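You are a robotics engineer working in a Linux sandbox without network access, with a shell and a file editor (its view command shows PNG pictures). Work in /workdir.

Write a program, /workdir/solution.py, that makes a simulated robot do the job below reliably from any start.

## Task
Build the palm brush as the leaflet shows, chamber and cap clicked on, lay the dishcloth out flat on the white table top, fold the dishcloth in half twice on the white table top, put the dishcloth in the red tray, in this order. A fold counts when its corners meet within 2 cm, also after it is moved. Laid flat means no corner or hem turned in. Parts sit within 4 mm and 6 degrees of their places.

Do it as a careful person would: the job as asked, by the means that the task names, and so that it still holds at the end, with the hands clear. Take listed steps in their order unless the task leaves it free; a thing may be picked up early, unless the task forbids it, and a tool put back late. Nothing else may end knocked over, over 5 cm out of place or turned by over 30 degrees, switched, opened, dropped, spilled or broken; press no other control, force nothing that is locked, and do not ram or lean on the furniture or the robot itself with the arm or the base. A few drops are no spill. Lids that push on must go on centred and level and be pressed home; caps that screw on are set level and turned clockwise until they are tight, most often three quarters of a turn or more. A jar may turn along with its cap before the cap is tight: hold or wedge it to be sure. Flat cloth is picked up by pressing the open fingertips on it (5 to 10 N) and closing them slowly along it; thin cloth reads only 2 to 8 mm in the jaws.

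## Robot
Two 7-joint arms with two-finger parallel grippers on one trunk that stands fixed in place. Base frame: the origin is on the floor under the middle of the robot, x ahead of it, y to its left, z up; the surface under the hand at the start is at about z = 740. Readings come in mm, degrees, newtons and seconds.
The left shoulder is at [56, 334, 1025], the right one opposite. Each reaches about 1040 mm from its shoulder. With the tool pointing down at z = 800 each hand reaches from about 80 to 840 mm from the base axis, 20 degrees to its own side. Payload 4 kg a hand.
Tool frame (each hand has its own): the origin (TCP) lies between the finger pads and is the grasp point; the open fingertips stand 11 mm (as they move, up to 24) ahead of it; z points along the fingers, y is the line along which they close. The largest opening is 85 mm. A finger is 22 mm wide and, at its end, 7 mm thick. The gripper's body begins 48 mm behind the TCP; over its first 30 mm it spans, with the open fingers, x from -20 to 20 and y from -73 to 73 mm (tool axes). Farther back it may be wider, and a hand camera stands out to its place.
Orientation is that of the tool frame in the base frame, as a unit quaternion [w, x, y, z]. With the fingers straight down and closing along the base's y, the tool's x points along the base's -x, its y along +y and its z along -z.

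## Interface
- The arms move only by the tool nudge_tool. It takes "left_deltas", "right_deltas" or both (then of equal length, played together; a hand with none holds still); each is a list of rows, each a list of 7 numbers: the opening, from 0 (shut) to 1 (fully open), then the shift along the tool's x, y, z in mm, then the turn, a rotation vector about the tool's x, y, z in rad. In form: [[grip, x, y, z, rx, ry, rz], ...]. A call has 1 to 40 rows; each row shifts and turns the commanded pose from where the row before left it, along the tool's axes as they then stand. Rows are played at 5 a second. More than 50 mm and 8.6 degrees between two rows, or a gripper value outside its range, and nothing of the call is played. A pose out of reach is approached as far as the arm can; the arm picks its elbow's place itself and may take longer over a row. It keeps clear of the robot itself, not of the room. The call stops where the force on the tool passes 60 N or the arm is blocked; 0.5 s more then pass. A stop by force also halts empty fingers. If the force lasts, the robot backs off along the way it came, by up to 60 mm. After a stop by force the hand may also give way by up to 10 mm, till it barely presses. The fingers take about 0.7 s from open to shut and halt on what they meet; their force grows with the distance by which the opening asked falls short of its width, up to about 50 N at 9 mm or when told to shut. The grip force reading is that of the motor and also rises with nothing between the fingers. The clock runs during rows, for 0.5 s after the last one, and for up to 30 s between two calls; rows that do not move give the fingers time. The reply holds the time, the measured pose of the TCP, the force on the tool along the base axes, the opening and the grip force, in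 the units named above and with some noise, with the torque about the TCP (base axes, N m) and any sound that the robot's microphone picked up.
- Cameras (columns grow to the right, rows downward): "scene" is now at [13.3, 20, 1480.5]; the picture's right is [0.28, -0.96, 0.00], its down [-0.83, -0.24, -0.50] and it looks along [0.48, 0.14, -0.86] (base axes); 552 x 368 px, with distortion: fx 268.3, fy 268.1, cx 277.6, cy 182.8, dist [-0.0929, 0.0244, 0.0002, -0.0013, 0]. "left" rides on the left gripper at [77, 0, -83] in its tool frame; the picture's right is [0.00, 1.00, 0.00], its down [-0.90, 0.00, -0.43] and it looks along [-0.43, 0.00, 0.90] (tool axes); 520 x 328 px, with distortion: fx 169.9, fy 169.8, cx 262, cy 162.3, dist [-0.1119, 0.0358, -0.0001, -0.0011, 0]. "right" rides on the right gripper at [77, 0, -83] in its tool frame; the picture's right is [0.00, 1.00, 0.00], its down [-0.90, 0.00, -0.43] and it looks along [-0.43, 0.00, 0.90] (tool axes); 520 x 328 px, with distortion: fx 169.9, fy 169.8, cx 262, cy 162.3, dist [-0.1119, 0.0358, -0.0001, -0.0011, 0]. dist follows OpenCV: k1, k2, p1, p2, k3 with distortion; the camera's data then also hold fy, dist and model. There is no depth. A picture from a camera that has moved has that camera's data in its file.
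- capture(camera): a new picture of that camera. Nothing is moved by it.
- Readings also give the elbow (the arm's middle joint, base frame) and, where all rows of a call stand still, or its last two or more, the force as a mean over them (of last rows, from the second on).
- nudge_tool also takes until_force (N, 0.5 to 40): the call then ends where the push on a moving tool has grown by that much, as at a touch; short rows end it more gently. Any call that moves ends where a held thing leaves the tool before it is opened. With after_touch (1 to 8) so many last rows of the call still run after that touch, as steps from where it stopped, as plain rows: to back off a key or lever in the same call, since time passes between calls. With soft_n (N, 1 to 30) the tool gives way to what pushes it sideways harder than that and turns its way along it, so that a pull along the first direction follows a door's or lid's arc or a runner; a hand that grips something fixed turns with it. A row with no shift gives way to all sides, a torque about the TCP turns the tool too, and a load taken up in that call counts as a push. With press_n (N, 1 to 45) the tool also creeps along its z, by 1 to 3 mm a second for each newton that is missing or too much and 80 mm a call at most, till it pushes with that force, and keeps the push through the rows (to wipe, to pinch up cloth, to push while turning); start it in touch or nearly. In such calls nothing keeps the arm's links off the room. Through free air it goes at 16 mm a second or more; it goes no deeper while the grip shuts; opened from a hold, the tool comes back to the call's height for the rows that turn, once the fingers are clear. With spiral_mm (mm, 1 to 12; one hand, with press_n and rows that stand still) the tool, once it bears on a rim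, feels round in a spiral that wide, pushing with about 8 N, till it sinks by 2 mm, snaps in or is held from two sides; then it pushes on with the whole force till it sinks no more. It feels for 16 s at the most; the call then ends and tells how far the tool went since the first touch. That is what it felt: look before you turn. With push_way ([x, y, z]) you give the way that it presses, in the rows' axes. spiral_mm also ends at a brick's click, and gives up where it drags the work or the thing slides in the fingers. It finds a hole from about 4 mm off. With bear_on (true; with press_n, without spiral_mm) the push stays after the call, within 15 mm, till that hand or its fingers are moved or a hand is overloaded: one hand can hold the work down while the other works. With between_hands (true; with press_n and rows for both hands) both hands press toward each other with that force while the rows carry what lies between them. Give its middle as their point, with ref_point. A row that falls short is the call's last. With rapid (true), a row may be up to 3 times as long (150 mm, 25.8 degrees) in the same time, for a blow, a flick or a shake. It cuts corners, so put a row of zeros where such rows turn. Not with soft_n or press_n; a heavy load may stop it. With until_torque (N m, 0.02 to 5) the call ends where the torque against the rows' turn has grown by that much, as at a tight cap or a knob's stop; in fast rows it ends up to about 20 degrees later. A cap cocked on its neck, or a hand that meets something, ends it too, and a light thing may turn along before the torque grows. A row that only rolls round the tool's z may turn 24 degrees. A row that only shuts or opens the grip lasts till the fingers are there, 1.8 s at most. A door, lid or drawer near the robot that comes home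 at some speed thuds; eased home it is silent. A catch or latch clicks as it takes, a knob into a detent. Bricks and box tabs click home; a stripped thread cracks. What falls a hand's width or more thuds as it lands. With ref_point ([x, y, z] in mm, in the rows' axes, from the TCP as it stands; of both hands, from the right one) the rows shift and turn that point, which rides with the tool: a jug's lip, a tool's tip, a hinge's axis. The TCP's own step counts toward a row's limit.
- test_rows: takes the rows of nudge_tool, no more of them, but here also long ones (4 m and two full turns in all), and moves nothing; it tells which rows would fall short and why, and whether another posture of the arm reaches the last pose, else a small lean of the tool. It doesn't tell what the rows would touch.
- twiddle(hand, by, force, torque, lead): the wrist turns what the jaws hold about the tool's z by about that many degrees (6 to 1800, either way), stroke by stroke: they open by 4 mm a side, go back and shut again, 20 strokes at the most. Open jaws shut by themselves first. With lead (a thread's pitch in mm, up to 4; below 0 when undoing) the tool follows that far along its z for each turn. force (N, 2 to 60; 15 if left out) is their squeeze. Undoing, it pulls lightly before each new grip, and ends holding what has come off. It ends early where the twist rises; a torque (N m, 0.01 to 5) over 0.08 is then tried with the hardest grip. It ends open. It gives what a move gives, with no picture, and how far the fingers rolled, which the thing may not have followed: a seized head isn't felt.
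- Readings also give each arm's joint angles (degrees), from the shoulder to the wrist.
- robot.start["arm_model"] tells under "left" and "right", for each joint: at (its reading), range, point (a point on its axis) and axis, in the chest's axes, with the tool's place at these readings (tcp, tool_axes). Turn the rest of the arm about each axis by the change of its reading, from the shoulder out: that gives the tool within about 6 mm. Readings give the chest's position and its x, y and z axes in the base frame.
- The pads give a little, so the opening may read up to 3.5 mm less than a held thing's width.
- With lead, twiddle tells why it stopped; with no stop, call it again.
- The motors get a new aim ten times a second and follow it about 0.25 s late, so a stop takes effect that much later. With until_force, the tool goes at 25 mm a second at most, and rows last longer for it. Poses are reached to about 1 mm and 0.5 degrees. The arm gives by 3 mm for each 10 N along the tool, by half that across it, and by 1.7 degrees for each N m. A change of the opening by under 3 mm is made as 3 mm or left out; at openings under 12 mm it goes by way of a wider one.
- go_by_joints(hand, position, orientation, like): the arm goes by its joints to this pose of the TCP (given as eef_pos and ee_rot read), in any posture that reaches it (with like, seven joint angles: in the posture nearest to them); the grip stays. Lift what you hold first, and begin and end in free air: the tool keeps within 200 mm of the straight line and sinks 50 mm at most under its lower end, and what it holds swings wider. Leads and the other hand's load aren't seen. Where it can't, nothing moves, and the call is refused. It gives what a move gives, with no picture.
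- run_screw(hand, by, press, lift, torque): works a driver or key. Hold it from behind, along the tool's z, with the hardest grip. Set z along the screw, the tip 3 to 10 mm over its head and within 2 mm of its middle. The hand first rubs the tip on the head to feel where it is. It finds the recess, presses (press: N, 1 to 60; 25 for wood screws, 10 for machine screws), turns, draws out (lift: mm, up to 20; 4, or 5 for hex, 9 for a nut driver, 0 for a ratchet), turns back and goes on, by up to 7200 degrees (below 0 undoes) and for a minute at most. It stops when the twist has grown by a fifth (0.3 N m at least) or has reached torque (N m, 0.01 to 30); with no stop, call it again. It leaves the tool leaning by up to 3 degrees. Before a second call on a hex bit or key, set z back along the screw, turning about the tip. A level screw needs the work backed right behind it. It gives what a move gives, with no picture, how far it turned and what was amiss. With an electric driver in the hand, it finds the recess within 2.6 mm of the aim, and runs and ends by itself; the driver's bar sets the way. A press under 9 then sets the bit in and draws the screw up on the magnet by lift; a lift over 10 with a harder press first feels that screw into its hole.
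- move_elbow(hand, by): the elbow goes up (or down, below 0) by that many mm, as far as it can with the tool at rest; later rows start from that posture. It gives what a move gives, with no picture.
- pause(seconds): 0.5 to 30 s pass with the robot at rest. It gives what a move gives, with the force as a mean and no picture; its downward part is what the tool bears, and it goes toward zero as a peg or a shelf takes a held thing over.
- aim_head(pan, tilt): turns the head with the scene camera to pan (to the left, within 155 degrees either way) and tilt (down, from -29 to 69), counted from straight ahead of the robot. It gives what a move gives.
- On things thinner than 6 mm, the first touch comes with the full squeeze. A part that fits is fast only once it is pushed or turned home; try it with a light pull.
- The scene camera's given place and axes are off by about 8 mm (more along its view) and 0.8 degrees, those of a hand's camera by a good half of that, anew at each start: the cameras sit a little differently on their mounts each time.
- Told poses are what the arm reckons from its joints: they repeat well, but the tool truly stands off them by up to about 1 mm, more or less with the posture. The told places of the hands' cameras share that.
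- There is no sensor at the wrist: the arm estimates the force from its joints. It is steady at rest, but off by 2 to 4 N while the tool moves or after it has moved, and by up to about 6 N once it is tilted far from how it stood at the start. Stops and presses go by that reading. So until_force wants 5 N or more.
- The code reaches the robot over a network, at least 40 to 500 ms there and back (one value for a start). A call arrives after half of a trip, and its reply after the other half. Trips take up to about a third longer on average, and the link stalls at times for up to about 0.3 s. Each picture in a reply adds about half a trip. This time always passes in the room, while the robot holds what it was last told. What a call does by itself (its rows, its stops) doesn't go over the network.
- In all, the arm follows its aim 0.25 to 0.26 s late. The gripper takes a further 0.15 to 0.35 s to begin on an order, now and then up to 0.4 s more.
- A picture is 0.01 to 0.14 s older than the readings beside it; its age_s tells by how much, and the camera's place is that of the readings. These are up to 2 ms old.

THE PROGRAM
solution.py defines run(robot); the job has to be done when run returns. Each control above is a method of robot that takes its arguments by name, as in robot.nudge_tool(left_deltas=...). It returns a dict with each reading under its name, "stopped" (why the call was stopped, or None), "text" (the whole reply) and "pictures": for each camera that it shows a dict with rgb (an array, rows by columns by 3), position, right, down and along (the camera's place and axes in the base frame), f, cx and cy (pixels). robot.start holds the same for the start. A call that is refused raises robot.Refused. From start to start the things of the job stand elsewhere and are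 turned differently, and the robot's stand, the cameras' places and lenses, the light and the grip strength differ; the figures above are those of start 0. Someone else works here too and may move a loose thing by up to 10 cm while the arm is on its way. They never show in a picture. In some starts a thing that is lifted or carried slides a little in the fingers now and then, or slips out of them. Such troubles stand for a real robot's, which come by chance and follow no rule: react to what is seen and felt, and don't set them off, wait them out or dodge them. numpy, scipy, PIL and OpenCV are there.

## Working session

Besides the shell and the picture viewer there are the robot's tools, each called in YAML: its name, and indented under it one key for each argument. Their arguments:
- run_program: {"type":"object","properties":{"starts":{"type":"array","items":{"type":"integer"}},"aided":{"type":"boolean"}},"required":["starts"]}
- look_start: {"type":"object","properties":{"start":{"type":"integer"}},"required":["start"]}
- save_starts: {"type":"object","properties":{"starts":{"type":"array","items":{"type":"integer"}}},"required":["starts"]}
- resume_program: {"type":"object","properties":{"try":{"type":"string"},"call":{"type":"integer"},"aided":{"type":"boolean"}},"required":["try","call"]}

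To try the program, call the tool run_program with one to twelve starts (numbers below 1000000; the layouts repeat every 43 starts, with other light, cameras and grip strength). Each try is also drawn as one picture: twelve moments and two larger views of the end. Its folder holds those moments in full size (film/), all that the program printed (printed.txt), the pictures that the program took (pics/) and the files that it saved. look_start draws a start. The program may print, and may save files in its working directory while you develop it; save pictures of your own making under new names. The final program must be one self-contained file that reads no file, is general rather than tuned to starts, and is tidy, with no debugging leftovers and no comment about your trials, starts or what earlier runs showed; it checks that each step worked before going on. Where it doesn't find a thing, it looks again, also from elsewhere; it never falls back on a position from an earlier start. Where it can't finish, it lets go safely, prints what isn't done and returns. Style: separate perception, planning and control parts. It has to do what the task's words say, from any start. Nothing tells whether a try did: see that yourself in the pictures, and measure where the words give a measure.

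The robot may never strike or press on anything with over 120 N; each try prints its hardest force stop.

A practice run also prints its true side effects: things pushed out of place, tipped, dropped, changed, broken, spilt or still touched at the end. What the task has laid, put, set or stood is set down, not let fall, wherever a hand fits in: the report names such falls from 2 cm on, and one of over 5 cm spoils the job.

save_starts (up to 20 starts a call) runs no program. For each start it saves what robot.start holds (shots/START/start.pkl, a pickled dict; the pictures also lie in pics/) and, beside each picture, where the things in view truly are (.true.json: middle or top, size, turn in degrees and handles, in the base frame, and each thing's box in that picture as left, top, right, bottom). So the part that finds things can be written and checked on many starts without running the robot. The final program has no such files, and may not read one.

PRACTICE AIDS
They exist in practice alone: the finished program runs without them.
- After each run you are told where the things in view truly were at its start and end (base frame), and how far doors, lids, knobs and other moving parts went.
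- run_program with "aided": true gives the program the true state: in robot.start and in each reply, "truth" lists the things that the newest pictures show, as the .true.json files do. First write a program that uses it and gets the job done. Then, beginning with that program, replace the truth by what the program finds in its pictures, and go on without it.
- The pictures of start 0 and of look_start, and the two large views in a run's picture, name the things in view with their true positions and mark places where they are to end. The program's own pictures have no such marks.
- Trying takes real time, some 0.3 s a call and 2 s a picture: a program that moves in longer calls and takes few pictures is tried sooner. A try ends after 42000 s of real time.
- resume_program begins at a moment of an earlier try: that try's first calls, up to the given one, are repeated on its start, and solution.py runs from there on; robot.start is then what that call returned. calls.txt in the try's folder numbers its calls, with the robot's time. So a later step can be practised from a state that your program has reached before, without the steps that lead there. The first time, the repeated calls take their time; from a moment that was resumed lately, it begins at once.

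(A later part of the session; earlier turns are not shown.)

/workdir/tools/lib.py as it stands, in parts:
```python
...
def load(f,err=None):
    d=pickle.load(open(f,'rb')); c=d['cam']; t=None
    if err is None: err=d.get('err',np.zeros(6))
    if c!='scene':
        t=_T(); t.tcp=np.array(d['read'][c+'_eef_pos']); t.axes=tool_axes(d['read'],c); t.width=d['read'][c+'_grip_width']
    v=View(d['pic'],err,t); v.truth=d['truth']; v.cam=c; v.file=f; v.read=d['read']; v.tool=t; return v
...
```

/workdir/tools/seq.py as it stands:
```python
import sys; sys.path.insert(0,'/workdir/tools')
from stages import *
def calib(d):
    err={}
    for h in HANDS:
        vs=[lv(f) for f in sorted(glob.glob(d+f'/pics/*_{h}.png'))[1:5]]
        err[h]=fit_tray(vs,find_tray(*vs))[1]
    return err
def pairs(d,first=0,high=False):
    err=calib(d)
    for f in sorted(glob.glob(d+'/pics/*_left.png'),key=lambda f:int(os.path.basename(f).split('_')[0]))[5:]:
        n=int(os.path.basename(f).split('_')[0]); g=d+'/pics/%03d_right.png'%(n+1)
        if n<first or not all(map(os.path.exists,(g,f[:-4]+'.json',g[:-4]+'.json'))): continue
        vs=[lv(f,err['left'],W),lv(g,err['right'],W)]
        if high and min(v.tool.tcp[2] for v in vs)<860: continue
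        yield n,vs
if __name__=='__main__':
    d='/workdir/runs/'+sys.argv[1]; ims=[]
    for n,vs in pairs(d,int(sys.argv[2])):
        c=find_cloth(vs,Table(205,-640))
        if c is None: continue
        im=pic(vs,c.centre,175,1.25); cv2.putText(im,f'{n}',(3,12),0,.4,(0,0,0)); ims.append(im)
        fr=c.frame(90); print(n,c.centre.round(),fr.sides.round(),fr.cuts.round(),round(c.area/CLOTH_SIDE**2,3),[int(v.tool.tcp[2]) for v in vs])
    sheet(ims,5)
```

```bash
cd /workdir && cat f/74_cloth.py f/80_run.py
```

```text
class ClothFolder:
    """Spreads the dishcloth, folds it twice and lays it in the tray."""

    def __init__(self, arms, lookout, brush):
        self.arms, self.lookout, self.brush, self.hands = arms, lookout, brush, ClothHands(arms)
        tray = lookout.search(find_tray, "tray")
        self.bench = Bench(persist("measure the table", self.measure_table, 3, arms.park), tray, brush)
        self.expected = None  # where the cloth should be
        self.lengths = None  # of the folded cloth's left and right sides
        self.folds = 0
        self.turns = 0  # quarter turns since the last fold
        self.draws = 0  # since the cloth was last lifted
        self.smoothed = self.squared = False  # likewise
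        self.hangs = 0  # by anything but two open corners
        self.flaws = 0  # how often it has lain open but for a corner or two
        self.misses = 0  # of a hand that was to hang it
        self.nibbled = False  # whether the last grip on its folded end was too thin
        self.setbacks = 0  # how often the present step has gone wrong

    def work(self):
        persist("slide the dishcloth", lambda: self.slide(self.locate()), 3, self.recover)
        self.finish()

    def finish(self):
        for _ in range(40):
            self.setbacks = 0
            if persist("go on with the dishcloth", self.advance, 5, self.recover):
                return
        raise Trouble("the dishcloth does not come to lie as it should")

    def advance(self):
        """Look at the cloth and do the step that it calls for; return whether it lies folded in the tray."""
        cloth = self.survey()
        step = self.next_step(cloth)
        if step:
            step(cloth)
        return step is None

    def next_step(self, cloth):
        frame, depths = cloth.frame(90), self.bench.tray.depths(cloth.outline)
        if np.mean(depths > 0) > 0.1:
            if self.folds == 2 and depths.min() > -4 and frame.fits((118, 180), (118, 180), 30):
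                return None if self.smoothed else self.neaten
            return self.fetch
        if not self.smoothed and frame.fits((272, 312), (272, 312), 24) and cloth.area > 0.93 * CLOTH_SIDE ** 2:
            return self.smooth
        if frame.fits((281, 308), (281, 308), 14.5) and cloth.area > 0.955 * CLOTH_SIDE ** 2:
            return self.fold_once if self.squared else self.square
        hidden = 45 if cloth.outline[:, 0].min() < self.bench.table.front + 6 else 0
        if self.folds == 1 and frame.fits((132, 165), (280 - hidden, 315), 25):
            return self.fold_again
        if self.folds == 2 and frame.fits((118, 180), (118 - hidden, 180), 30):
            return self.turn if self.turns < 2 else self.put_in_tray
        return self.spread

    # Looking

    def measure_table(self):
        rough = self.lookout.search(find_table, "table")
        self.arms.fly(survey_poses(np.array([rough.front + 70, rough.right + 140]), 900))
        table = refine_table([self.arms.look(hand) for hand in HANDS], rough)
        if table is None:
            raise Trouble("its edges are not to be seen")
        return table

    def update_tray(self):
        """Look for the tray without moving; return whether it stands where it stood."""
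        old = self.bench.tray
        tray = find_tray(*map(self.arms.look, HANDS)) or find_tray(self.arms.look("scene"))
        if tray is None:
            raise Trouble("the tray is not to be seen")
        if norm(tray.centre - old.centre) < 10 and abs(wrap(tray.yaw - old.yaw, 90)) < 6:
            return True
        self.bench = Bench(self.bench.table, tray, self.brush)
        return False

    def locate(self):
        return self.lookout.search(lambda view: find_cloth([view], self.bench.table, 3.0), "dishcloth")

    def survey(self):
        """Look at the cloth with both hands' cameras."""
        centre = self.locate().centre if self.expected is None else self.expected
        self.expected = None
        if any(map(self.arms.wound, HANDS)):
            self.arms.park()
        for z in (872, 900, 950):
            self.arms.fly(survey_poses(centre, z), over=872)
            self.arms.raise_elbows(22)
            cloth = find_cloth([self.arms.look(hand) for hand in HANDS], self.bench.table)
            if cloth and cloth.whole:
                self.expected = cloth.centre
                return cloth
            centre = (cloth or self.locate()).centre
        raise Trouble("the cloth is not wholly in view")

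    def approach(self, poses, cloth):
        """Bring the open fingers down to the cloth and make sure that it still lies as it was seen."""
        self.arms.fly({hand: pose.raised(45) for hand, pose in poses.items()}, over=865)
        self.arms.move({hand: pose.raised(12) for hand, pose in poses.items()}, step=12.0)
        self.confirm(cloth)

    def confirm(self, cloth):
        now = find_cloth([self.arms.look(hand) for hand in HANDS], self.bench.table)
        if now is None or cloth.likeness(now) < 0.3:
            raise Trouble("the cloth has been moved")

    # Spreading

    def slide(self, cloth):
        goal = plan_slide(cloth, self.bench)
        self.arms.fly({"left": parked("left")})
        pose = Pose.at_tip(at_height(cloth.centre, TABLE_Z + 14), -90, width=40.0)
        self.hands.drag(sliding({"right": reaching("right", pose)}, [goal - cloth.centre]))
        self.expected = goal + [40, 0]

    def spread(self, cloth):
        """Hang the cloth by two open corners. Where it has none, draw some out, or else hang it by what sticks out."""
        self.folds, flawed = 0, self.smoothed
        plans = plans_for_spreading(cloth, self.bench, 1 + self.setbacks, clean=True)
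        if not plans:
            drawing = plan_drawing(cloth, self.bench) if self.draws < 2 else None
            if drawing:
                return self.draw_apart(cloth, *drawing)
            plans = plans_for_spreading(cloth, self.bench, 1 if self.smoothed else 1 + self.hangs % 3, clean=False)
            self.hangs += 1
            flawed = flawed or cloth.area > 0.8 * CLOTH_SIDE ** 2
        if not plans:
            return self.slide(cloth) if self.hangs % 2 else self.fetch(cloth)
        self.flaws += flawed
        return self.turn_over(*plans[-1]) if flawed and self.flaws % 2 == 0 else self.hang(*plans[-1])

    def fetch(self, cloth):
        """Lift a cloth that lies badly, on the tray or in a tight heap, and draw it out on the free table."""
        if not self.update_tray():
            return
        pose = plan_fetch(cloth, self.bench)
        self.arms.park(["left"])
        self.arms.fly({"right": pose.raised(50)})
        self.hands.pinch({"right": pose}, 8)
        self.let_go(trail=True)

    def draw_apart(self, cloth, way, shift):
        self.draws += 1
        self.hands.drag(way)
        self.expected = cloth.centre + shift * 2 / 3

    def hang(self, pinches, hold, stroke=SPREADING):
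        """Take the cloth up with both hands, let it hang and lay it out; return whether both hands got it."""
        arms, hands = self.arms, self.hands
        lay = plan_lay(hold, stroke, self.bench)
        arms.fly({hand: pose.raised(50) for hand, pose in pinches.items()}, over=865)
        hands.pinch(pinches, 9)
        if len(hands.holding()) < 2:
            report("dishcloth: a hand missed it")
            self.misses += 1
            self.let_go(trail=self.misses % 3 == 0)
            return False
        arms.move({hand: reaching(hand, pose.spread(0).raised(110)) for hand, pose in pinches.items()}, step=20.0)
        hands.carry(replace(hold, middle=(hold.middle + lay.centre) / 2), lay)
        lay = hands.stretch(lay)
        hands.lay_down(lay)
        hands.unpinch({hand: unit(lay.hold.forward + toward(lay.hold.line) * SIDE[hand]) for hand in HANDS})
        self.draws, self.smoothed, self.squared = 0, False, False
        self.expected = lay.centre
        return True

    def turn_over(self, pinches, hold):
        """Lay the cloth on its other face, where a corner that stays folded under can be stroked open."""
        if self.hang(pinches, hold, TURNING_OVER):
            self.smooth_corners(self.survey().frame(90), NEAR if hold.way > 0 else FAR, DOG_EAR)

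    def smooth(self, cloth):
        """Stroke the corners of the spread cloth flat."""
        self.smoothed = True
        for corners in (FAR, NEAR):
            self.smooth_corners(cloth.frame(90), corners, ONE_LAYER)

    def square(self, cloth):
        self.squared, way = True, plan_squaring(cloth.frame(90), self.bench)
        if way:
            self.hands.drag(way)

    def smooth_corners(self, frame, corners, stroke):
        """Stroke each hand's corner, one after the other unless there is room for both."""
        ways = {hand: frame.outward(index) for hand, index in corners.items()}
        poses = {hand: plan_smoothing(hand, frame.corners[index], ways[hand], stroke, self.bench)
                 for hand, index in corners.items()}
        poses = {hand: pose for hand, pose in poses.items() if pose}
        if len(poses) == 2 and gap_between(poses) > 20:
            return self.hands.smooth(poses, ways, stroke)
        for hand, pose in poses.items():
            self.arms.fly({OTHER[hand]: parked(OTHER[hand])})
            self.hands.smooth({hand: pose}, ways, stroke)

    # Folding

    def fold_once(self, cloth):
        """Take the flat cloth by the middles of two opposite hems, so that it hangs doubled, and lay it down."""
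        hands, hold = self.hands, hold_across(cloth.frame(90))
        pinches, lay = hold.pinches(TABLE_Z + 8, 0, 40.0), plan_lay(hold, FIRST_FOLD, self.bench)
        self.approach(pinches, cloth)
        hands.pinch(pinches, 8)
        hands.check()
        self.folds, self.expected = 1, lay.centre
        hands.carry(hold, lay)
        hands.lay_down(lay)
        hands.leave(lay)

    def take_near_end(self, cloth):
        """Take the folded cloth's near end if it lies ready, and return how it lay; else slide it that way."""
        frame, front = cloth.frame(90), self.bench.table.front
        if cloth.outline[:, 0].min() > front + 6 or self.lengths is None:
            self.lengths = frame.sides[[1, 3]]
        folded = Folded.seen(frame, self.lengths, front)
        slide = folded.slide(self.bench.lane)
        if slide:
            starts, ends = slide
            way = plan_presses(starts, ends, self.bench)
            if way and self.setbacks % 2 == 0:
                self.expected = cloth.centre + (ends - starts).mean(axis=0)
                self.hands.drag(way)
            else:
                self.reposition(frame, 0)
            return None
        folded = replace(folded, least_bite=DEEP_BITE) if self.nibbled else folded
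        self.arms.raise_elbows(8)
        self.arms.fly(folded.entering()[0], over=865)
        self.confirm(cloth)
        self.nibbled = not self.hands.take_by_faces(folded, ONE_PLY if self.nibbled else ALL_PLIES[self.folds])
        if self.nibbled:
            raise Trouble("a hand got too little of the cloth's end")
        return folded

    def fold_again(self, cloth):
        """Turn the near end of the doubled cloth over onto the far one."""
        folded = self.take_near_end(cloth)
        if folded:
            hold, target = folded.hold(), folded.fold_target()
            self.folds, self.turns, self.expected = 2, 0, target.ahead(-60).middle
            self.arms.move(*hold.flipping(target)[:3], step=15.0, turn=8.0)
            self.hands.check(ALL_PLIES[1])
            target = target.shifted(cloth.shift_at(folded.far[1] + [-22, 18], self.arms.look("right")))
            *arc, down = hold.flipping(target)[3:]
            self.arms.move(*arc, step=15.0, turn=8.0)
            self.arms.move(down, step=8.0)
            self.hands.put_down(target, ON_TABLE)

    def turn(self, cloth):
        """Turn the folded cloth by a quarter, to bring its corners toward the robot."""
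        self.reposition(cloth.frame(90), -90)
        self.turns += 1

    def reposition(self, frame, turn):
        self.expected = np.array([self.bench.table.front + 85 + frame.sides.max() / 2, self.bench.lane])
        self.hands.drag(plan_turning(frame, self.expected, turn))

    def put_in_tray(self, cloth):
        """Take the folded cloth by its open end, which keeps its corners together, and lay it in the tray."""
        folded, arms = self.take_near_end(cloth), self.arms
        if folded:
            hold, length = replace(folded.hold(), span=folded.hold().span - SLACK), folded.hanging_length()
            arms.move(*hold.lifting(length), step=15.0, turn=8.0)
            self.hands.check(ALL_PLIES[2])
            start, target = self.bring_to_tray(hold.ahead(80), length)
            self.expected, self.smoothed = target.middle, False
            arms.move(*start.landing(target), step=10.0, turn=8.0)
            self.hands.put_down(target.ahead(LANDED), IN_TRAY)

    def neaten(self, cloth):
        """Stroke down the corners, which the grip has bent up."""
        self.smoothed = True
        self.smooth_corners(cloth.frame(90), {"left": FAR["left"]}, ALL_LAYERS)

    def bring_to_tray(self, hold, length):
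        """Carry the hanging cloth up to the tray, wherever it stands now; return the holds before it and over it."""
        for _ in range(4):
            target = hold.over(self.bench.tray)
            start = target.before_edge(self.bench.table.front)
            self.arms.move(*hold.carrying(start, length), step=20.0)
            self.hands.check(ALL_PLIES[2])
            if self.update_tray():
                return start, target
            hold = start
        raise Trouble("the tray does not stay in its place")

    # Recovering

    def recover(self):
        self.setbacks += 1
        persist("let go of the dishcloth", self.let_go, 3, lambda: self.arms.rise(HANDS, 30))

    def let_go(self, trail=False):
        """Open the hands. If one has lifted the cloth, or is told to trail it, it first draws it out on the table."""
        arms = self.arms
        high = [hand for hand in self.hands.holding() if trail or arms.pose(hand).tip[2] > TABLE_Z + 60][-1:]
        free = [hand for hand in HANDS if hand not in high]
        with suppress(Trouble):
            arms.set_width(free, 35)
            arms.rise(free, 40)
        for hand in high:
            self.expected, self.folds, self.draws = self.bench.middle, 0, 0
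            arms.park(free)
            self.hands.trail(hand, plan_trail(hand, self.bench))
STEPS = ("build the palm brush", "lay the dishcloth flat", "fold it twice", "put it in the tray")


def run(robot):
    arms, built, folder = Arms(robot), False, None
    try:
        lookout = Lookout(arms)
        for hand in HANDS:
            persist(f"calibrate the {hand} camera", lambda: lookout.calibrate(hand), 3, arms.park)
        builder = BrushBuilder(arms, lookout)
        builder.build()
        built = True
        folder = ClothFolder(arms, lookout, builder.place)
        folder.work()
        if builder.check():
            report("The job is done.")
    except Trouble as trouble:
        done = built + (folder.folds if folder else 0)
        report(f"Giving up: {trouble}. Not done: {', '.join(STEPS[done:])}.")
    with suppress(Trouble):
        arms.park()
```

View /workdir/v/a.png

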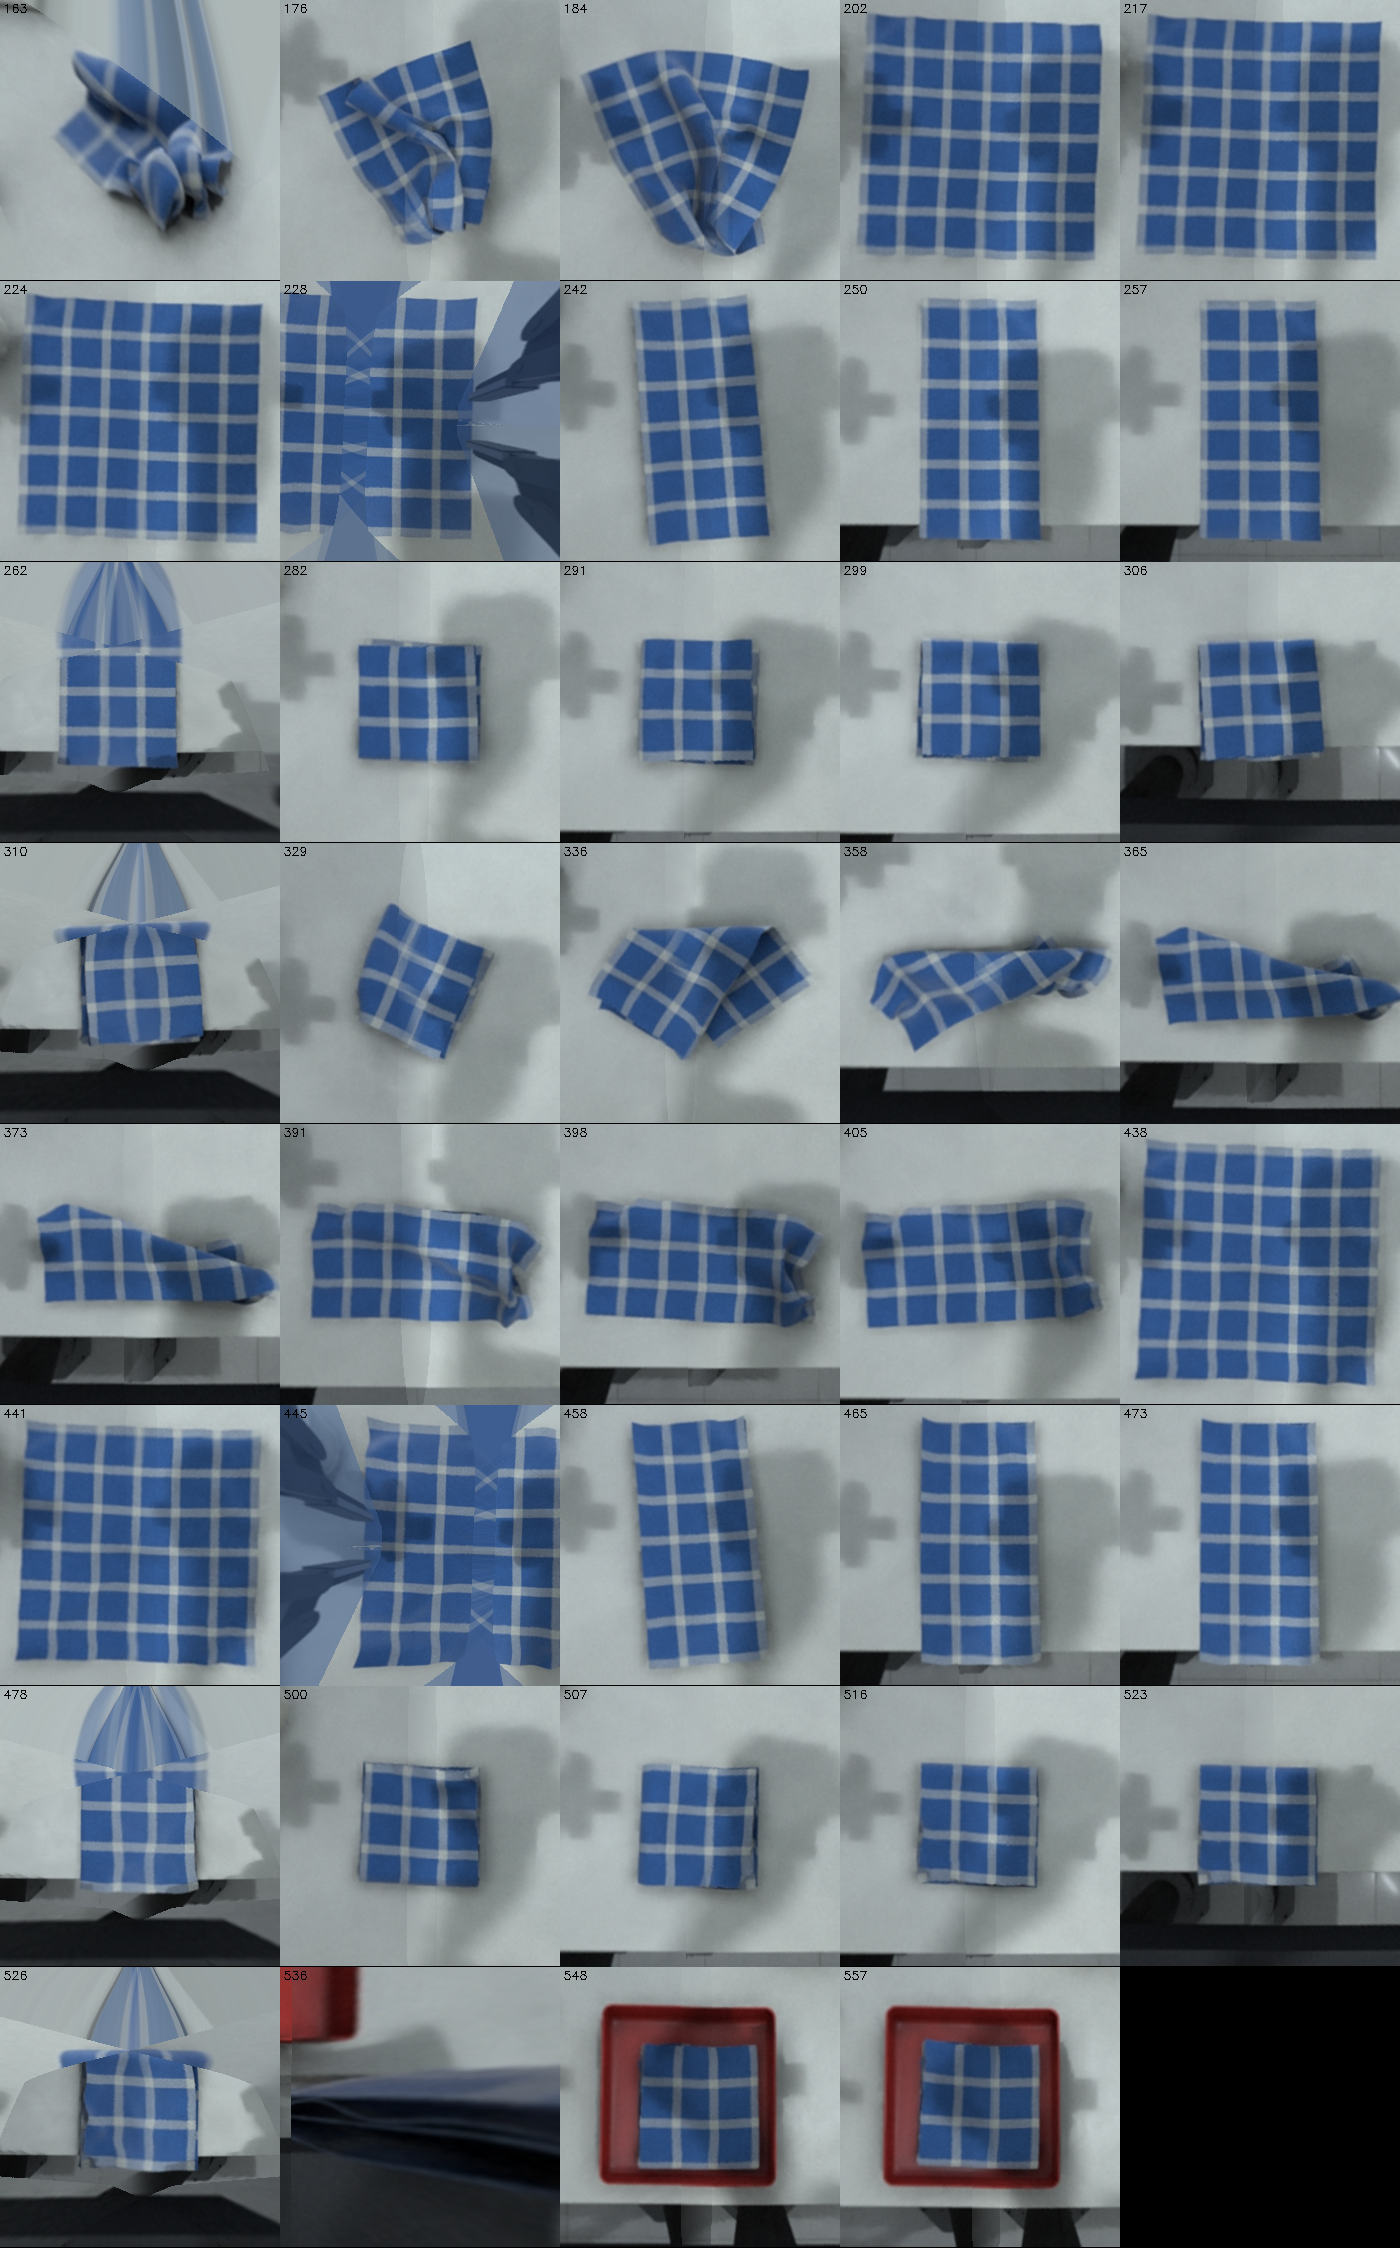

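```bash
cd /workdir && cat f/62_fingers.py; sed -n 300,335p runs/168_start1041/calls.txt | cut -c1-220
```

```text
class ClothHands:
    """What the fingers can do with cloth."""

    def __init__(self, arms):
        self.arms = arms

    def shut(self, hands):
        """Shut the fingers, anew where they stalled with little force."""
        arms = self.arms
        arms.set_width(hands, 0)
        for _ in range(2):
            weak = [hand for hand in hands if arms.squeeze(hand) < 25]
            if weak:
                arms.move({hand: arms.pose(hand).opened(arms.width(hand) + 3.2) for hand in weak})
                arms.set_width(weak, 0)

    def pinch(self, poses, force):
        """Press the open fingertips on the cloth and draw them together along it."""
        arms, width = self.arms, max(pose.width for pose in poses.values())
        arms.move(poses, step=12.0, within=25.0)
        arms.press(poses, force, [width] * 4 + [*np.arange(width - 7, 8.2, -7), 5])
        self.shut(list(poses))

    def take_by_faces(self, folded, thickness):
        """From beside the overhang, put a finger under each of its corners and close on them.

        Returns whether both hands got this thickness of cloth; if not, they let go again.
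        """
        (above, beside, under), closing = folded.entering(), folded.hold().closing()
        self.arms.move(beside, step=15.0)
        self.arms.move(under, step=8.0)
        self.arms.move(*closing)
        self.shut(HANDS)
        if min(map(self.arms.width, HANDS)) >= thickness:
            return True
        self.arms.move(*closing[::-1], under, beside, above, step=12.0)
        return False

    def put_down(self, hold, way):
        """Let go of the end that was held by its faces, and take the hands away."""
        opened, *away = hold.leaving(way)
        self.arms.move(hold.poses(*way[0][2:], 12), opened)
        self.arms.set_width(HANDS, 24)
        self.arms.move(*away, step=8.0)
        self.arms.travel(hold.poses(200, 135, way[-1][-1], 24, 50))
        self.arms.park()

    def holding(self, thickness=ONE_PLY):
        return [hand for hand in HANDS if self.arms.asked_width[hand] == 0 and self.arms.width(hand) >= thickness]

    def check(self, thickness=ONE_PLY):
        if len(self.holding(thickness)) < 2:
            raise Trouble("a hand holds too little of the cloth")

    def tension(self, line):
        return float((self.arms.force("right") - self.arms.force("left"))[:2] @ toward(line)) / 2

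    def stretch(self, lay):
        """Part the hands until the cloth between them is taut; return the lay with that span."""
        slack = self.tension(lay.hold.line)
        while lay.hold.span < WIDE_HOLD.span:
            span = min(lay.hold.span + (8 if lay.hold.span > 225 else 14), WIDE_HOLD.span)
            wider = replace(lay, hold=replace(lay.hold, span=span))
            self.arms.move(*wider.stops(lay.stroke.down[:1]), within=20.0)
            if self.tension(lay.hold.line) - slack > 3.5:
                self.arms.move(*lay.stops(lay.stroke.down[:1]))
                break
            lay = wider
        return lay

    def carry(self, hold, lay):
        """Lift the cloth and bring it to the start of the lay."""
        way = lay.way_from(hold)
        self.arms.move(way[0], step=20.0)
        self.check()
        self.arms.move(*way[1:], step=25.0)
        self.check()

    def lay_down(self, lay):
        self.arms.move(*lay.stops(lay.stroke.down[1:]), step=15.0)

    def leave(self, lay):
        self.arms.set_width(HANDS, lay.stroke.opening)
        self.arms.move(*lay.stops(lay.stroke.away, lay.stroke.opening), step=12.0)

    def stroke_out(self, outward, length, pull=0.0):
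        """Open the fingers on the table: the outer ones draw the corners flat, the inner ones follow by only pull."""
        widths = [0, 0, 0, *np.linspace(8, length, 10)]
        self.arms.press(outward, 7, widths, {hand: way * (length / 2 + pull) for hand, way in outward.items()})
        self.arms.rise(outward, 40)

    def unpinch(self, outward):
        self.stroke_out(outward, CORNER_BITE + CORNER_FLAP - 2)

    def trail(self, hand, poses):
        """Lift the cloth with one hand, lay it down along these poses and let go."""
        arms = self.arms
        with suppress(Trouble):
            arms.rise([hand], poses[1].tip[2] - arms.pose(hand).tip[2])
        if arms.wound(hand):
            arms.unwind(hand, poses[0])
        arms.move(*({hand: pose} for pose in poses), step=20.0)
        self.unpinch({hand: unit(poses[-1].tip[:2] - poses[0].tip[:2])})

    def smooth(self, poses, outward, stroke):
        self.arms.fly({hand: pose.raised(40) for hand, pose in poses.items()}, over=865)
        self.arms.move(poses, step=12.0, within=25.0)
        self.arms.press(poses, 8, [0] * 3)
        self.stroke_out({hand: outward[hand] for hand in poses}, stroke.length, stroke.pull)

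    def drag(self, way):
        """Press on the cloth at the first stop and slide it along the table through the others."""
        arms = self.arms
        arms.fly({hand: reaching(hand, pose.tip_at(TABLE_Z + 75)) for hand, pose in way[0].items()}, over=865)
        arms.move(way[0], step=12.0, within=40.0)
        arms.press_along(way, 9)
        arms.rise(way[0], 80)
300 586.4 s nudge_tool
301 587.6 s nudge_tool
302 589.5 s nudge_tool
303 592.9 s nudge_tool
304 596.8 s nudge_tool
305 597.6 s nudge_tool
306 598.5 s nudge_tool
307 599.3 s nudge_tool
308 600.1 s nudge_tool
309 601.0 s nudge_tool
310 607.8 s nudge_tool
311 611.0 s nudge_tool
312 612.4 s nudge_tool
313 617.0 s nudge_tool
314 617.1 s capture
315 617.5 s capture
316 619.9 s nudge_tool
317 621.9 s nudge_tool
318 624.9 s nudge_tool
319 626.9 s nudge_tool
320 629.1 s nudge_tool
321 629.2 s capture
322 629.3 s capture
323 632.1 s nudge_tool
324 634.0 s nudge_tool
325 636.4 s nudge_tool
326 638.2 s nudge_tool
327 640.6 s nudge_tool
328 640.8 s capture
329 641.0 s capture
330 645.2 s nudge_tool
331 646.8 s nudge_tool
332 651.8 s nudge_tool
333 657.4 s nudge_tool
334 660.5 s nudge_tool
335 662.1 s nudge_tool
```

```bash
cd /workdir && python - <<'E'
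import json,glob,os
d='runs/168_start1041'
for n in range(300,335):
    for f in glob.glob(f'{d}/pics/{n:03d}_*.json'):
        p=json.load(open(f)); print(os.path.basename(f), [round(x) for x in p['position']], [round(x,2) for x in p['along']], {k:v for k,v in p.items() if k in('time','age_s')})
E
grep -n "capture\|go_by\|elbow\|pause" runs/168_start1041/calls.txt | sed -n 90,150p | tr '\n' ';'; cat f/56_edgeplan.py; cat d/ck.py
```

```text
300_right.json [422, -317, 979] [0.0, -0.43, -0.9] {'age_s': 0.045}
306_left.json [317, -182, 980] [-0.0, 0.43, -0.9] {'age_s': 0.019}
307_right.json [315, -318, 978] [-0.0, -0.43, -0.9] {'age_s': 0.047}
310_left.json [322, -112, 884] [-0.43, -0.63, -0.64] {'age_s': 0.05}
311_right.json [322, -398, 882] [-0.43, 0.64, -0.64] {'age_s': 0.035}
329_left.json [491, -198, 979] [-0.0, 0.43, -0.9] {'age_s': 0.034}
330_right.json [491, -332, 979] [-0.0, -0.43, -0.9] {'age_s': 0.029}
352:352 699.2 s capture;353:353 699.4 s capture;359:359 711.3 s capture;360:360 711.5 s capture;377:377 751.8 s capture;378:378 751.9 s capture;390:390 778.8 s capture;391:391 779.0 s capture;393:393 780.5 s capture;394:394 780.6 s capture;397:397 783.7 s capture;398:398 783.9 s capture;408:408 816.3 s move_elbow;409:409 816.4 s capture;410:410 816.5 s capture;416:416 830.9 s capture;417:417 831.1 s capture;423:423 843.9 s capture;424:424 844.0 s capture;425:425 845.1 s move_elbow;426:426 846.5 s move_elbow;428:428 850.5 s capture;429:429 850.7 s capture;437:437 864.8 s capture;446:446 891.5 s go_by_joints;448:448 896.8 s move_elbow;449:449 897.0 s capture;450:450 897.1 s capture;456:456 915.2 s capture;457:457 915.4 s capture;463:463 935.0 s move_elbow;464:464 935.2 s capture;465:465 935.3 s capture;471:471 949.6 s capture;472:472 949.8 s capture;474:474 954.0 s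 capture;475:475 954.2 s capture;484:484 974.0 s capture;485:485 974.2 s capture;493:493 1004.1 s go_by_joints;495:495 1008.0 s capture;496:496 1008.1 s capture;504:504 1025.7 s capture;505:505 1025.9 s capture;508:508 1033.9 s capture;OVERHANG = 20.0  # how far an end of the folded cloth is slid out over the table's front edge
EDGE_GAP = 15.0  # from that edge to the middle of a finger that passes it
SIDE_BITE = 19.0  # how far the fingers reach in from the cloth's sides
DEEP_BITE = 27.0  # where that does not get all layers
SLACK = 12.0  # left in the end between the hands, since a taut one creases
LANDED = 54.0  # from the tray's middle to the fingers when they have laid the cloth in it
DRAWN = np.array([-6.0, 7.0])  # from the far corners to where the near ones come to lie on them

# The second fold, as (share of the way, height, roll, lean).
FLIP = ((0.02, 22, 10, 52), (0.22, 78, 60, 54), (0.47, 125, 90, 57),
        (0.74, 86, 135, 54), (0.96, 32, 175, 50), (1, 16, 180, 50))
# Ways of letting go, as (mm ahead, mm back to the sides, height, roll, lean).
ON_TABLE = ((0, 0, 16, 180, 50), (0, 38, 16, 180, 50), (0, 42, 70, 180, 45))
IN_TRAY = ((0, 0, 28, 160, 45), (26, 4, 33, 160, 45), (30, 16, 85, 160, 45))


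@dataclass(frozen=True)
class SideHold:
    """How the hands, leaning in from the sides, have all layers of one end by their faces.

    The middle and the span are those of the lower fingertips; line is the heading from the right hand to the left.
    """

    middle: np.ndarray
    line: float
    span: float

    @staticmethod
    def between(left, right, bite):
        """The hold at these points of the cloth's sides."""
        return SideHold((left + right) / 2, heading(left - right), norm(left - right) - 2 * bite)

    @property
    def forward(self):
        return toward(self.line - 90)

    def shifted(self, shift):
        return replace(self, middle=self.middle + shift)

    def ahead(self, by):
        return self.shifted(self.forward * by)

    def over(self, tray):
        """The same hold in the tray, square to it, with a little more room on the side of the cloth's corners."""
        line = 90 + wrap(tray.yaw - 90, 90)
        return replace(self, middle=tray.centre - toward(line) * 7, line=line)

    def blend(self, other, share):
        return SideHold(*(a + (b - a) * share for a, b in zip(vars(self).values(), vars(other).values())))

    def poses(self, height, roll, lean, width=0.0, back=0.0):
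        """Both hands, rolled from 0 (the end points to the robot) through 90 (up) to 180 (away)."""
        poses = {}
        for hand in HANDS:
            out = toward(self.line) * SIDE[hand]
            tip = at_height(self.middle + out * (self.span / 2 + back), TABLE_Z + height)
            pose = Pose.at_tip(tip, self.line - 90 + SIDE[hand] * (180 + roll), out * lean, width)
            upward = pose.axes[:, 1] * np.sign(round(pose.axes[2, 1], 3))
            poses[hand] = reaching(hand, pose.shifted(upward * width / 2), toward(0))
        return poses

    def entering(self, bite=SIDE_BITE):
        """Down beside the overhang and in under it."""
        return [self.poses(height, 0, 45, 56, back) for height, back in ((50, bite + 15), (-18, bite + 15), (-18, 0))]

    def closing(self):
        """The lower fingers rise to the table's level while the upper ones come down."""
        shares = (*np.linspace(1, 0, 8)[1:], 0, 0)
        return [self.poses(2 - 20 * share, 0, 52 - 7 * share, 56 * share) for share in shares]

    def flipping(self, target):
        """In an arc to the target, turning the end over."""
        slack = replace(self, span=target.span)
        return [slack.blend(target, share).poses(*stop) for share, *stop in FLIP]

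    def lifting(self, length):
        """Up until the cloth of this length hangs free."""
        return [self.ahead(ahead).poses(*stop) for ahead, *stop in (
            (3, 22, 10, 52), (25, 70, 50, 54), (70, 135, 90, 57), (80, length + 60, 90, 57))]

    def before_edge(self, front):
        """The hold behind this one from which the cloth hangs down in front of the table."""
        start = replace(self, line=float(np.clip(self.line, 80, 100)))
        x = front - 26 - CLOTH_SIDE / 4 * abs(start.forward[1])
        return start.ahead((x - self.middle[0]) / start.forward[0])

    def carrying(self, target, length):
        """With the cloth of this length hanging, to above the target."""
        return [self.blend(target, share).poses(length + 50, 90, 50) for share in np.linspace(0, 1, 9)[1:]]

    def landing(self, target):
        """Down in front of the table, then over its edge and the tray's rim to the tray's middle, the target.

        The cloth trails all the way; layers that touch down tip first would fold under.
        """
        return [self.poses(70, 100, 48), self.blend(target, 0.3).poses(64, 125, 45), target.poses(56, 145, 45),
                target.ahead(38).poses(43, 155, 45), target.ahead(LANDED).poses(*IN_TRAY[0][2:])]

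    def leaving(self, way):
        """The upper fingers rise; then the lower ones are drawn out from under the cloth."""
        return [self.ahead(ahead).poses(*stop, 24, back) for ahead, back, *stop in way]


@dataclass(frozen=True)
class Folded:
    """The folded cloth, its open hems on the right, with its far and near corners (left, right)."""

    far: np.ndarray
    near: np.ndarray
    front: float  # the table's edge
    least_bite: float = SIDE_BITE

    @staticmethod
    def seen(frame, lengths, front):
        """From the frame of what lies on the table and the whole lengths of its sides."""
        far = frame.corners[[1, 0]]
        ways = frame.corners[[2, 3]] - far
        return Folded(far, far + ways * (lengths / np.linalg.norm(ways, axis=1))[:, None], front)

    @property
    def lengths(self):
        return np.linalg.norm(self.far - self.near, axis=1)

    @property
    def ways(self):
        return (self.far - self.near) / self.lengths[:, None]

    @property
    def overhangs(self):
        return (self.front - self.near[:, 0]) / self.ways[:, 0]

    @property
    def bite(self):
        """Deeper where the end is broader than its layers, since these then lie shifted against each other."""
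        excess = norm(self.near[0] - self.near[1]) - CLOTH_SIDE / 2
        return float(np.clip(SIDE_BITE + 0.75 * excess, self.least_bite, DEEP_BITE))

    def points(self, from_near):
        """The points of the two sides that lie this far from the near corners."""
        return self.near + self.ways * np.reshape(from_near, (-1, 1))

    def hold(self):
        return SideHold.between(*self.points(self.overhangs - EDGE_GAP), self.bite)

    def entering(self):
        return self.hold().entering(self.bite)

    def fold_target(self):
        """The hold that lays the near corners on the far ones."""
        left, right = self.points(self.lengths - self.overhangs + EDGE_GAP) + DRAWN
        width = self.hold().span + 2 * self.bite - SLACK
        return SideHold.between(right + unit(left - right) * width, right, self.bite)

    def hanging_length(self):
        return float(np.mean(self.lengths - self.overhangs + EDGE_GAP))

    def slide(self, lane):
        """Where to press and where to slide to (left hand, right hand) next; None once it lies ready.

        It goes sideways into the lane first, then out over the edge; the hands are on the side that leads.
        """
        middle, across = (self.far + self.near).mean(axis=0) / 2, unit(self.near[0] - self.near[1])
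        aside, askew = abs(middle[1] - lane), abs(heading(self.ways.sum(axis=0)))
        if aside > (16 if self.lengths.max() > 200 else 35) or askew > (7 if self.overhangs.max() < 0 else 14):
            side = int(middle[1] > lane)
            inward = 1 if side else -1
            reach = (self.lengths[side] - 30, max(self.overhangs[side], 0) + 30)
            starts = np.array([self.points(length)[side] + across * inward * 28 for length in reach])
            y = lane - inward * (norm(self.near[0] - self.near[1]) / 2 - 28)
            return starts, np.array([[starts[1, 0] + reach[0] - reach[1], y], [starts[1, 0], y]])
        if np.abs(self.overhangs - OVERHANG).max() > 6:
            reach = np.maximum(self.overhangs, OVERHANG) + 16
            starts = self.points(reach) + np.outer([-20, 20], across)
            return starts, np.column_stack([self.front + reach - OVERHANG, starts[:, 1]])
        return None


def plan_turning(frame, goal, turn):
    """The stops that turn the folded cloth, set it square and take its middle to the goal, pressing on a diagonal."""
    left, right = frame.corners[[2, 0]]
    start, line, radius = (left + right) / 2, heading(left - right), norm(left - right) / 2 - 42
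    turn -= np.mean([wrap(heading(frame.middles[side] - frame.middles[side + 2]), 90) for side in (0, 1)])
    stops = []
    for share in np.linspace(0, 1, 15):
        middle, out, stop = start + (goal - start) * share, toward(line + turn * share), {}
        for hand, side in SIDE.items():
            tip = at_height(middle + out * side * radius, TABLE_Z + 12)
            stop[hand] = reaching(hand, Pose.at_tip(tip, heading(out) - 90 + side * 180, out * side * 12))
        stops.append(stop)
    return stops
_ck=ClothHands.check
def _check(s,th=ONE_PLY):
    if th>1: log(f"  held {th} "+' '.join(f"w{s.arms.width(h)}" for h in HANDS))
    _ck(s,th)
ClothHands.check=_check
_en=Folded.entering
def _ent(s): DEV['over']=f"{s.overhangs.round()} bite {s.bite:.0f}"; return _en(s)
Folded.entering=_ent
```

View /workdir/runs/168_start1041/film.png

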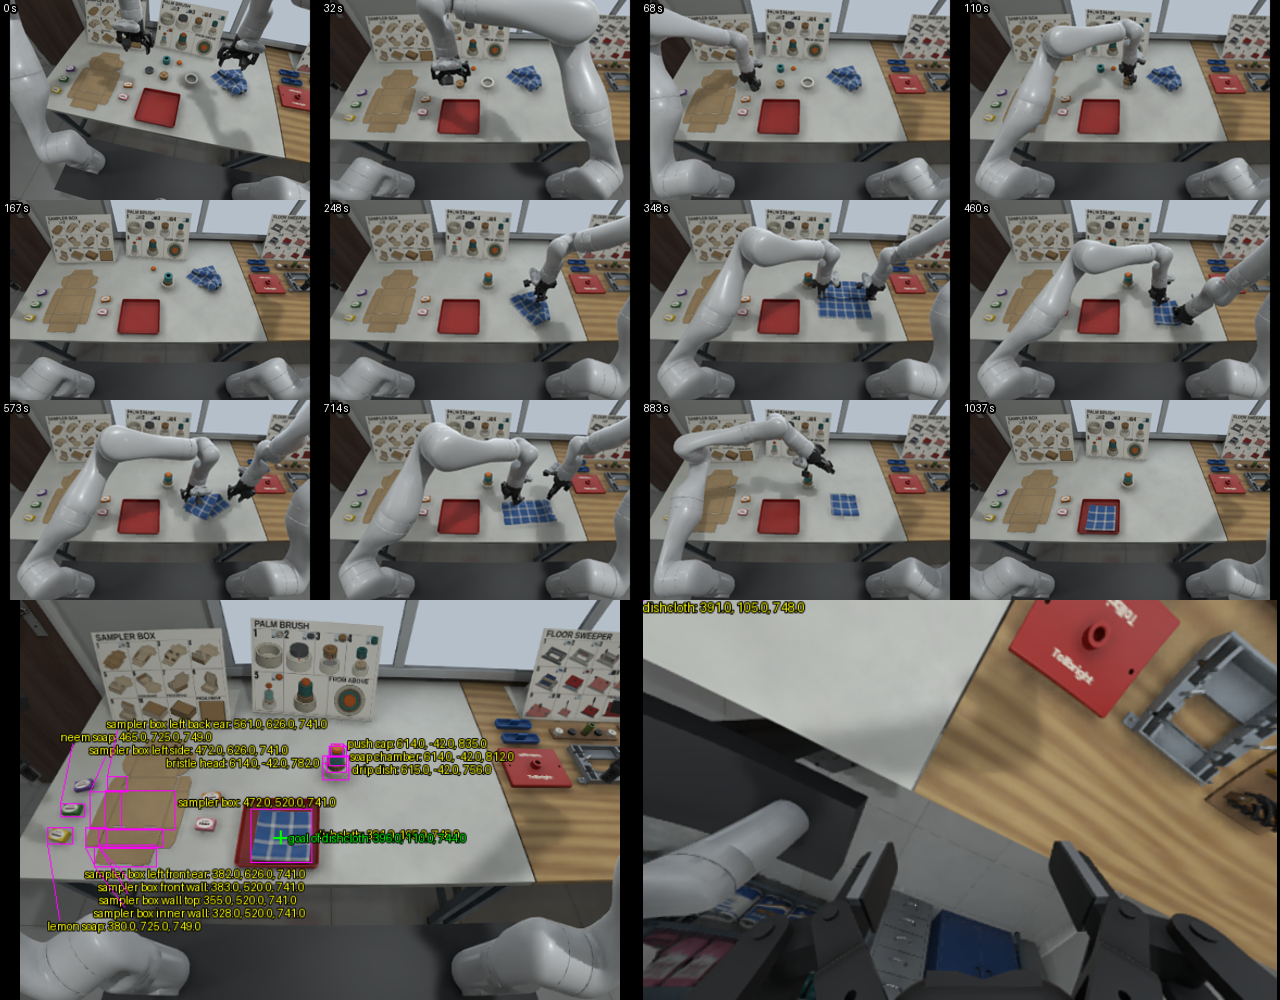

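```bash
cd /workdir && sed -n 258,292p runs/168_start1041/calls.txt | tr '\n' ';'; echo; sed -n 470,496p runs/168_start1041/calls.txt | tr '\n' ';'; echo; cat d/gp.py; cat mk; cat tools/bench.py; grep -n "ALL_PLIES\|ONE_PLY" f/*.py; ls d; grep -h "held " runs/16[1-6]*/printed.txt | head -40
```

```text
258 486.5 s nudge_tool;259 486.6 s capture;260 486.8 s capture;261 489.7 s nudge_tool;262 491.7 s nudge_tool;263 495.7 s nudge_tool;264 497.5 s nudge_tool;265 501.1 s nudge_tool;266 501.2 s capture;267 501.4 s capture;268 503.0 s move_elbow;269 506.9 s nudge_tool;270 507.1 s capture;271 507.2 s capture;272 509.0 s nudge_tool;273 510.6 s nudge_tool;274 513.0 s nudge_tool;275 513.8 s nudge_tool;276 518.2 s nudge_tool;277 521.0 s nudge_tool;278 522.2 s nudge_tool;279 523.0 s nudge_tool;280 530.0 s go_by_joints;281 533.2 s nudge_tool;282 541.8 s nudge_tool;283 544.9 s nudge_tool;284 548.1 s nudge_tool;285 549.3 s nudge_tool;286 553.9 s nudge_tool;287 554.0 s capture;288 554.2 s capture;289 557.9 s nudge_tool;290 559.7 s nudge_tool;291 564.7 s nudge_tool;292 566.5 s nudge_tool;
470 949.5 s nudge_tool;471 949.6 s capture;472 949.8 s capture;473 954.0 s nudge_tool;474 954.0 s capture;475 954.2 s capture;476 956.0 s nudge_tool;477 957.6 s nudge_tool;478 960.5 s nudge_tool;479 961.3 s nudge_tool;480 962.6 s nudge_tool;481 964.0 s nudge_tool;482 968.5 s nudge_tool;483 973.9 s nudge_tool;484 974.0 s capture;485 974.2 s capture;486 982.4 s nudge_tool;487 984.0 s nudge_tool;488 984.8 s nudge_tool;489 987.6 s nudge_tool;490 989.3 s nudge_tool;491 994.7 s nudge_tool;492 995.5 s nudge_tool;493 1004.1 s go_by_joints;494 1007.9 s nudge_tool;495 1008.0 s capture;496 1008.1 s capture;
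_mv=Arms.move
def snap(tag):
    A=DEV['arms']; A.look('left'); A.look('right'); A.look('scene'); c=cc()
    log(f"  {tag} S{np.linalg.norm(c[:,None]-c,axis=-1).max():.0f} {widths()}")
def run(robot):
    F=resumed(robot,160); F.folds,F.turns,F.smoothed=2,2,True; F.lengths=np.array([154.,157.])
    STOP.extend(['fetch','spread'])
    try: F.finish()
    except Done: pass
#!/bin/bash
cd /workdir
python - "$@" <<'P'
import sys,glob
s='\n\n'.join(open(f).read().rstrip('\n')+'\n' for f in sorted(glob.glob('f/*.py')))
if len(sys.argv)>1: s+='\n\n'+open('d/common.py').read()+''.join('\n'+open('d/'+n+'.py').read() for n in sys.argv[1:])
open('solution.py','w').write(s); compile(s,'solution.py','exec')
P
import sys; sys.path.insert(0,'/workdir/tools')
from seq import *
d='/workdir/runs/'+sys.argv[1]; tx,ty,x,y,yaw,bx,by=map(float,sys.argv[2:]); err=calib(d); err['scene']=np.zeros(6)
t=None
for n,vs in pairs(d):
    t=refine_table(vs,Table(tx-400,ty-695)); print(n,t); break
pickle.dump({'table':vars(t),'tray':{'centre':np.array([x,y]),'yaw':yaw},'brush':np.array([bx,by]),'err':err},open(d+'/bench.pkl','wb'))
f/00_head.py:35:ONE_PLY = 0.7  # the least that the jaws read on cloth
f/00_head.py:36:ALL_PLIES = {1: 1.4, 2: 2.9}  # and on all its layers, by the number of folds
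f/62_fingers.py:48:    def holding(self, thickness=ONE_PLY):
f/62_fingers.py:51:    def check(self, thickness=ONE_PLY):
f/74_cloth.py:229:        self.nibbled = not self.hands.take_by_faces(folded, ONE_PLY if self.nibbled else ALL_PLIES[self.folds])
f/74_cloth.py:241:            self.hands.check(ALL_PLIES[1])
f/74_cloth.py:263:            self.hands.check(ALL_PLIES[2])
f/74_cloth.py:280:            self.hands.check(ALL_PLIES[2])
brush.py
ck.py
cl.py
cloth.py
common.py
eg.py
fl.py
flat.py
flipx.py
full.py
fv.py
gp.py
gq.py
gr.py
ib.py
inj.py
ir.py
ld.py
mf.py
pat.py
post.py
probe.py
rb.py
rf.py
stat.py
survey.py
t1.py
t2.py
t3.py
t4.py
t5.py
t6.py
tl.py
v.py
v_brush.py
```

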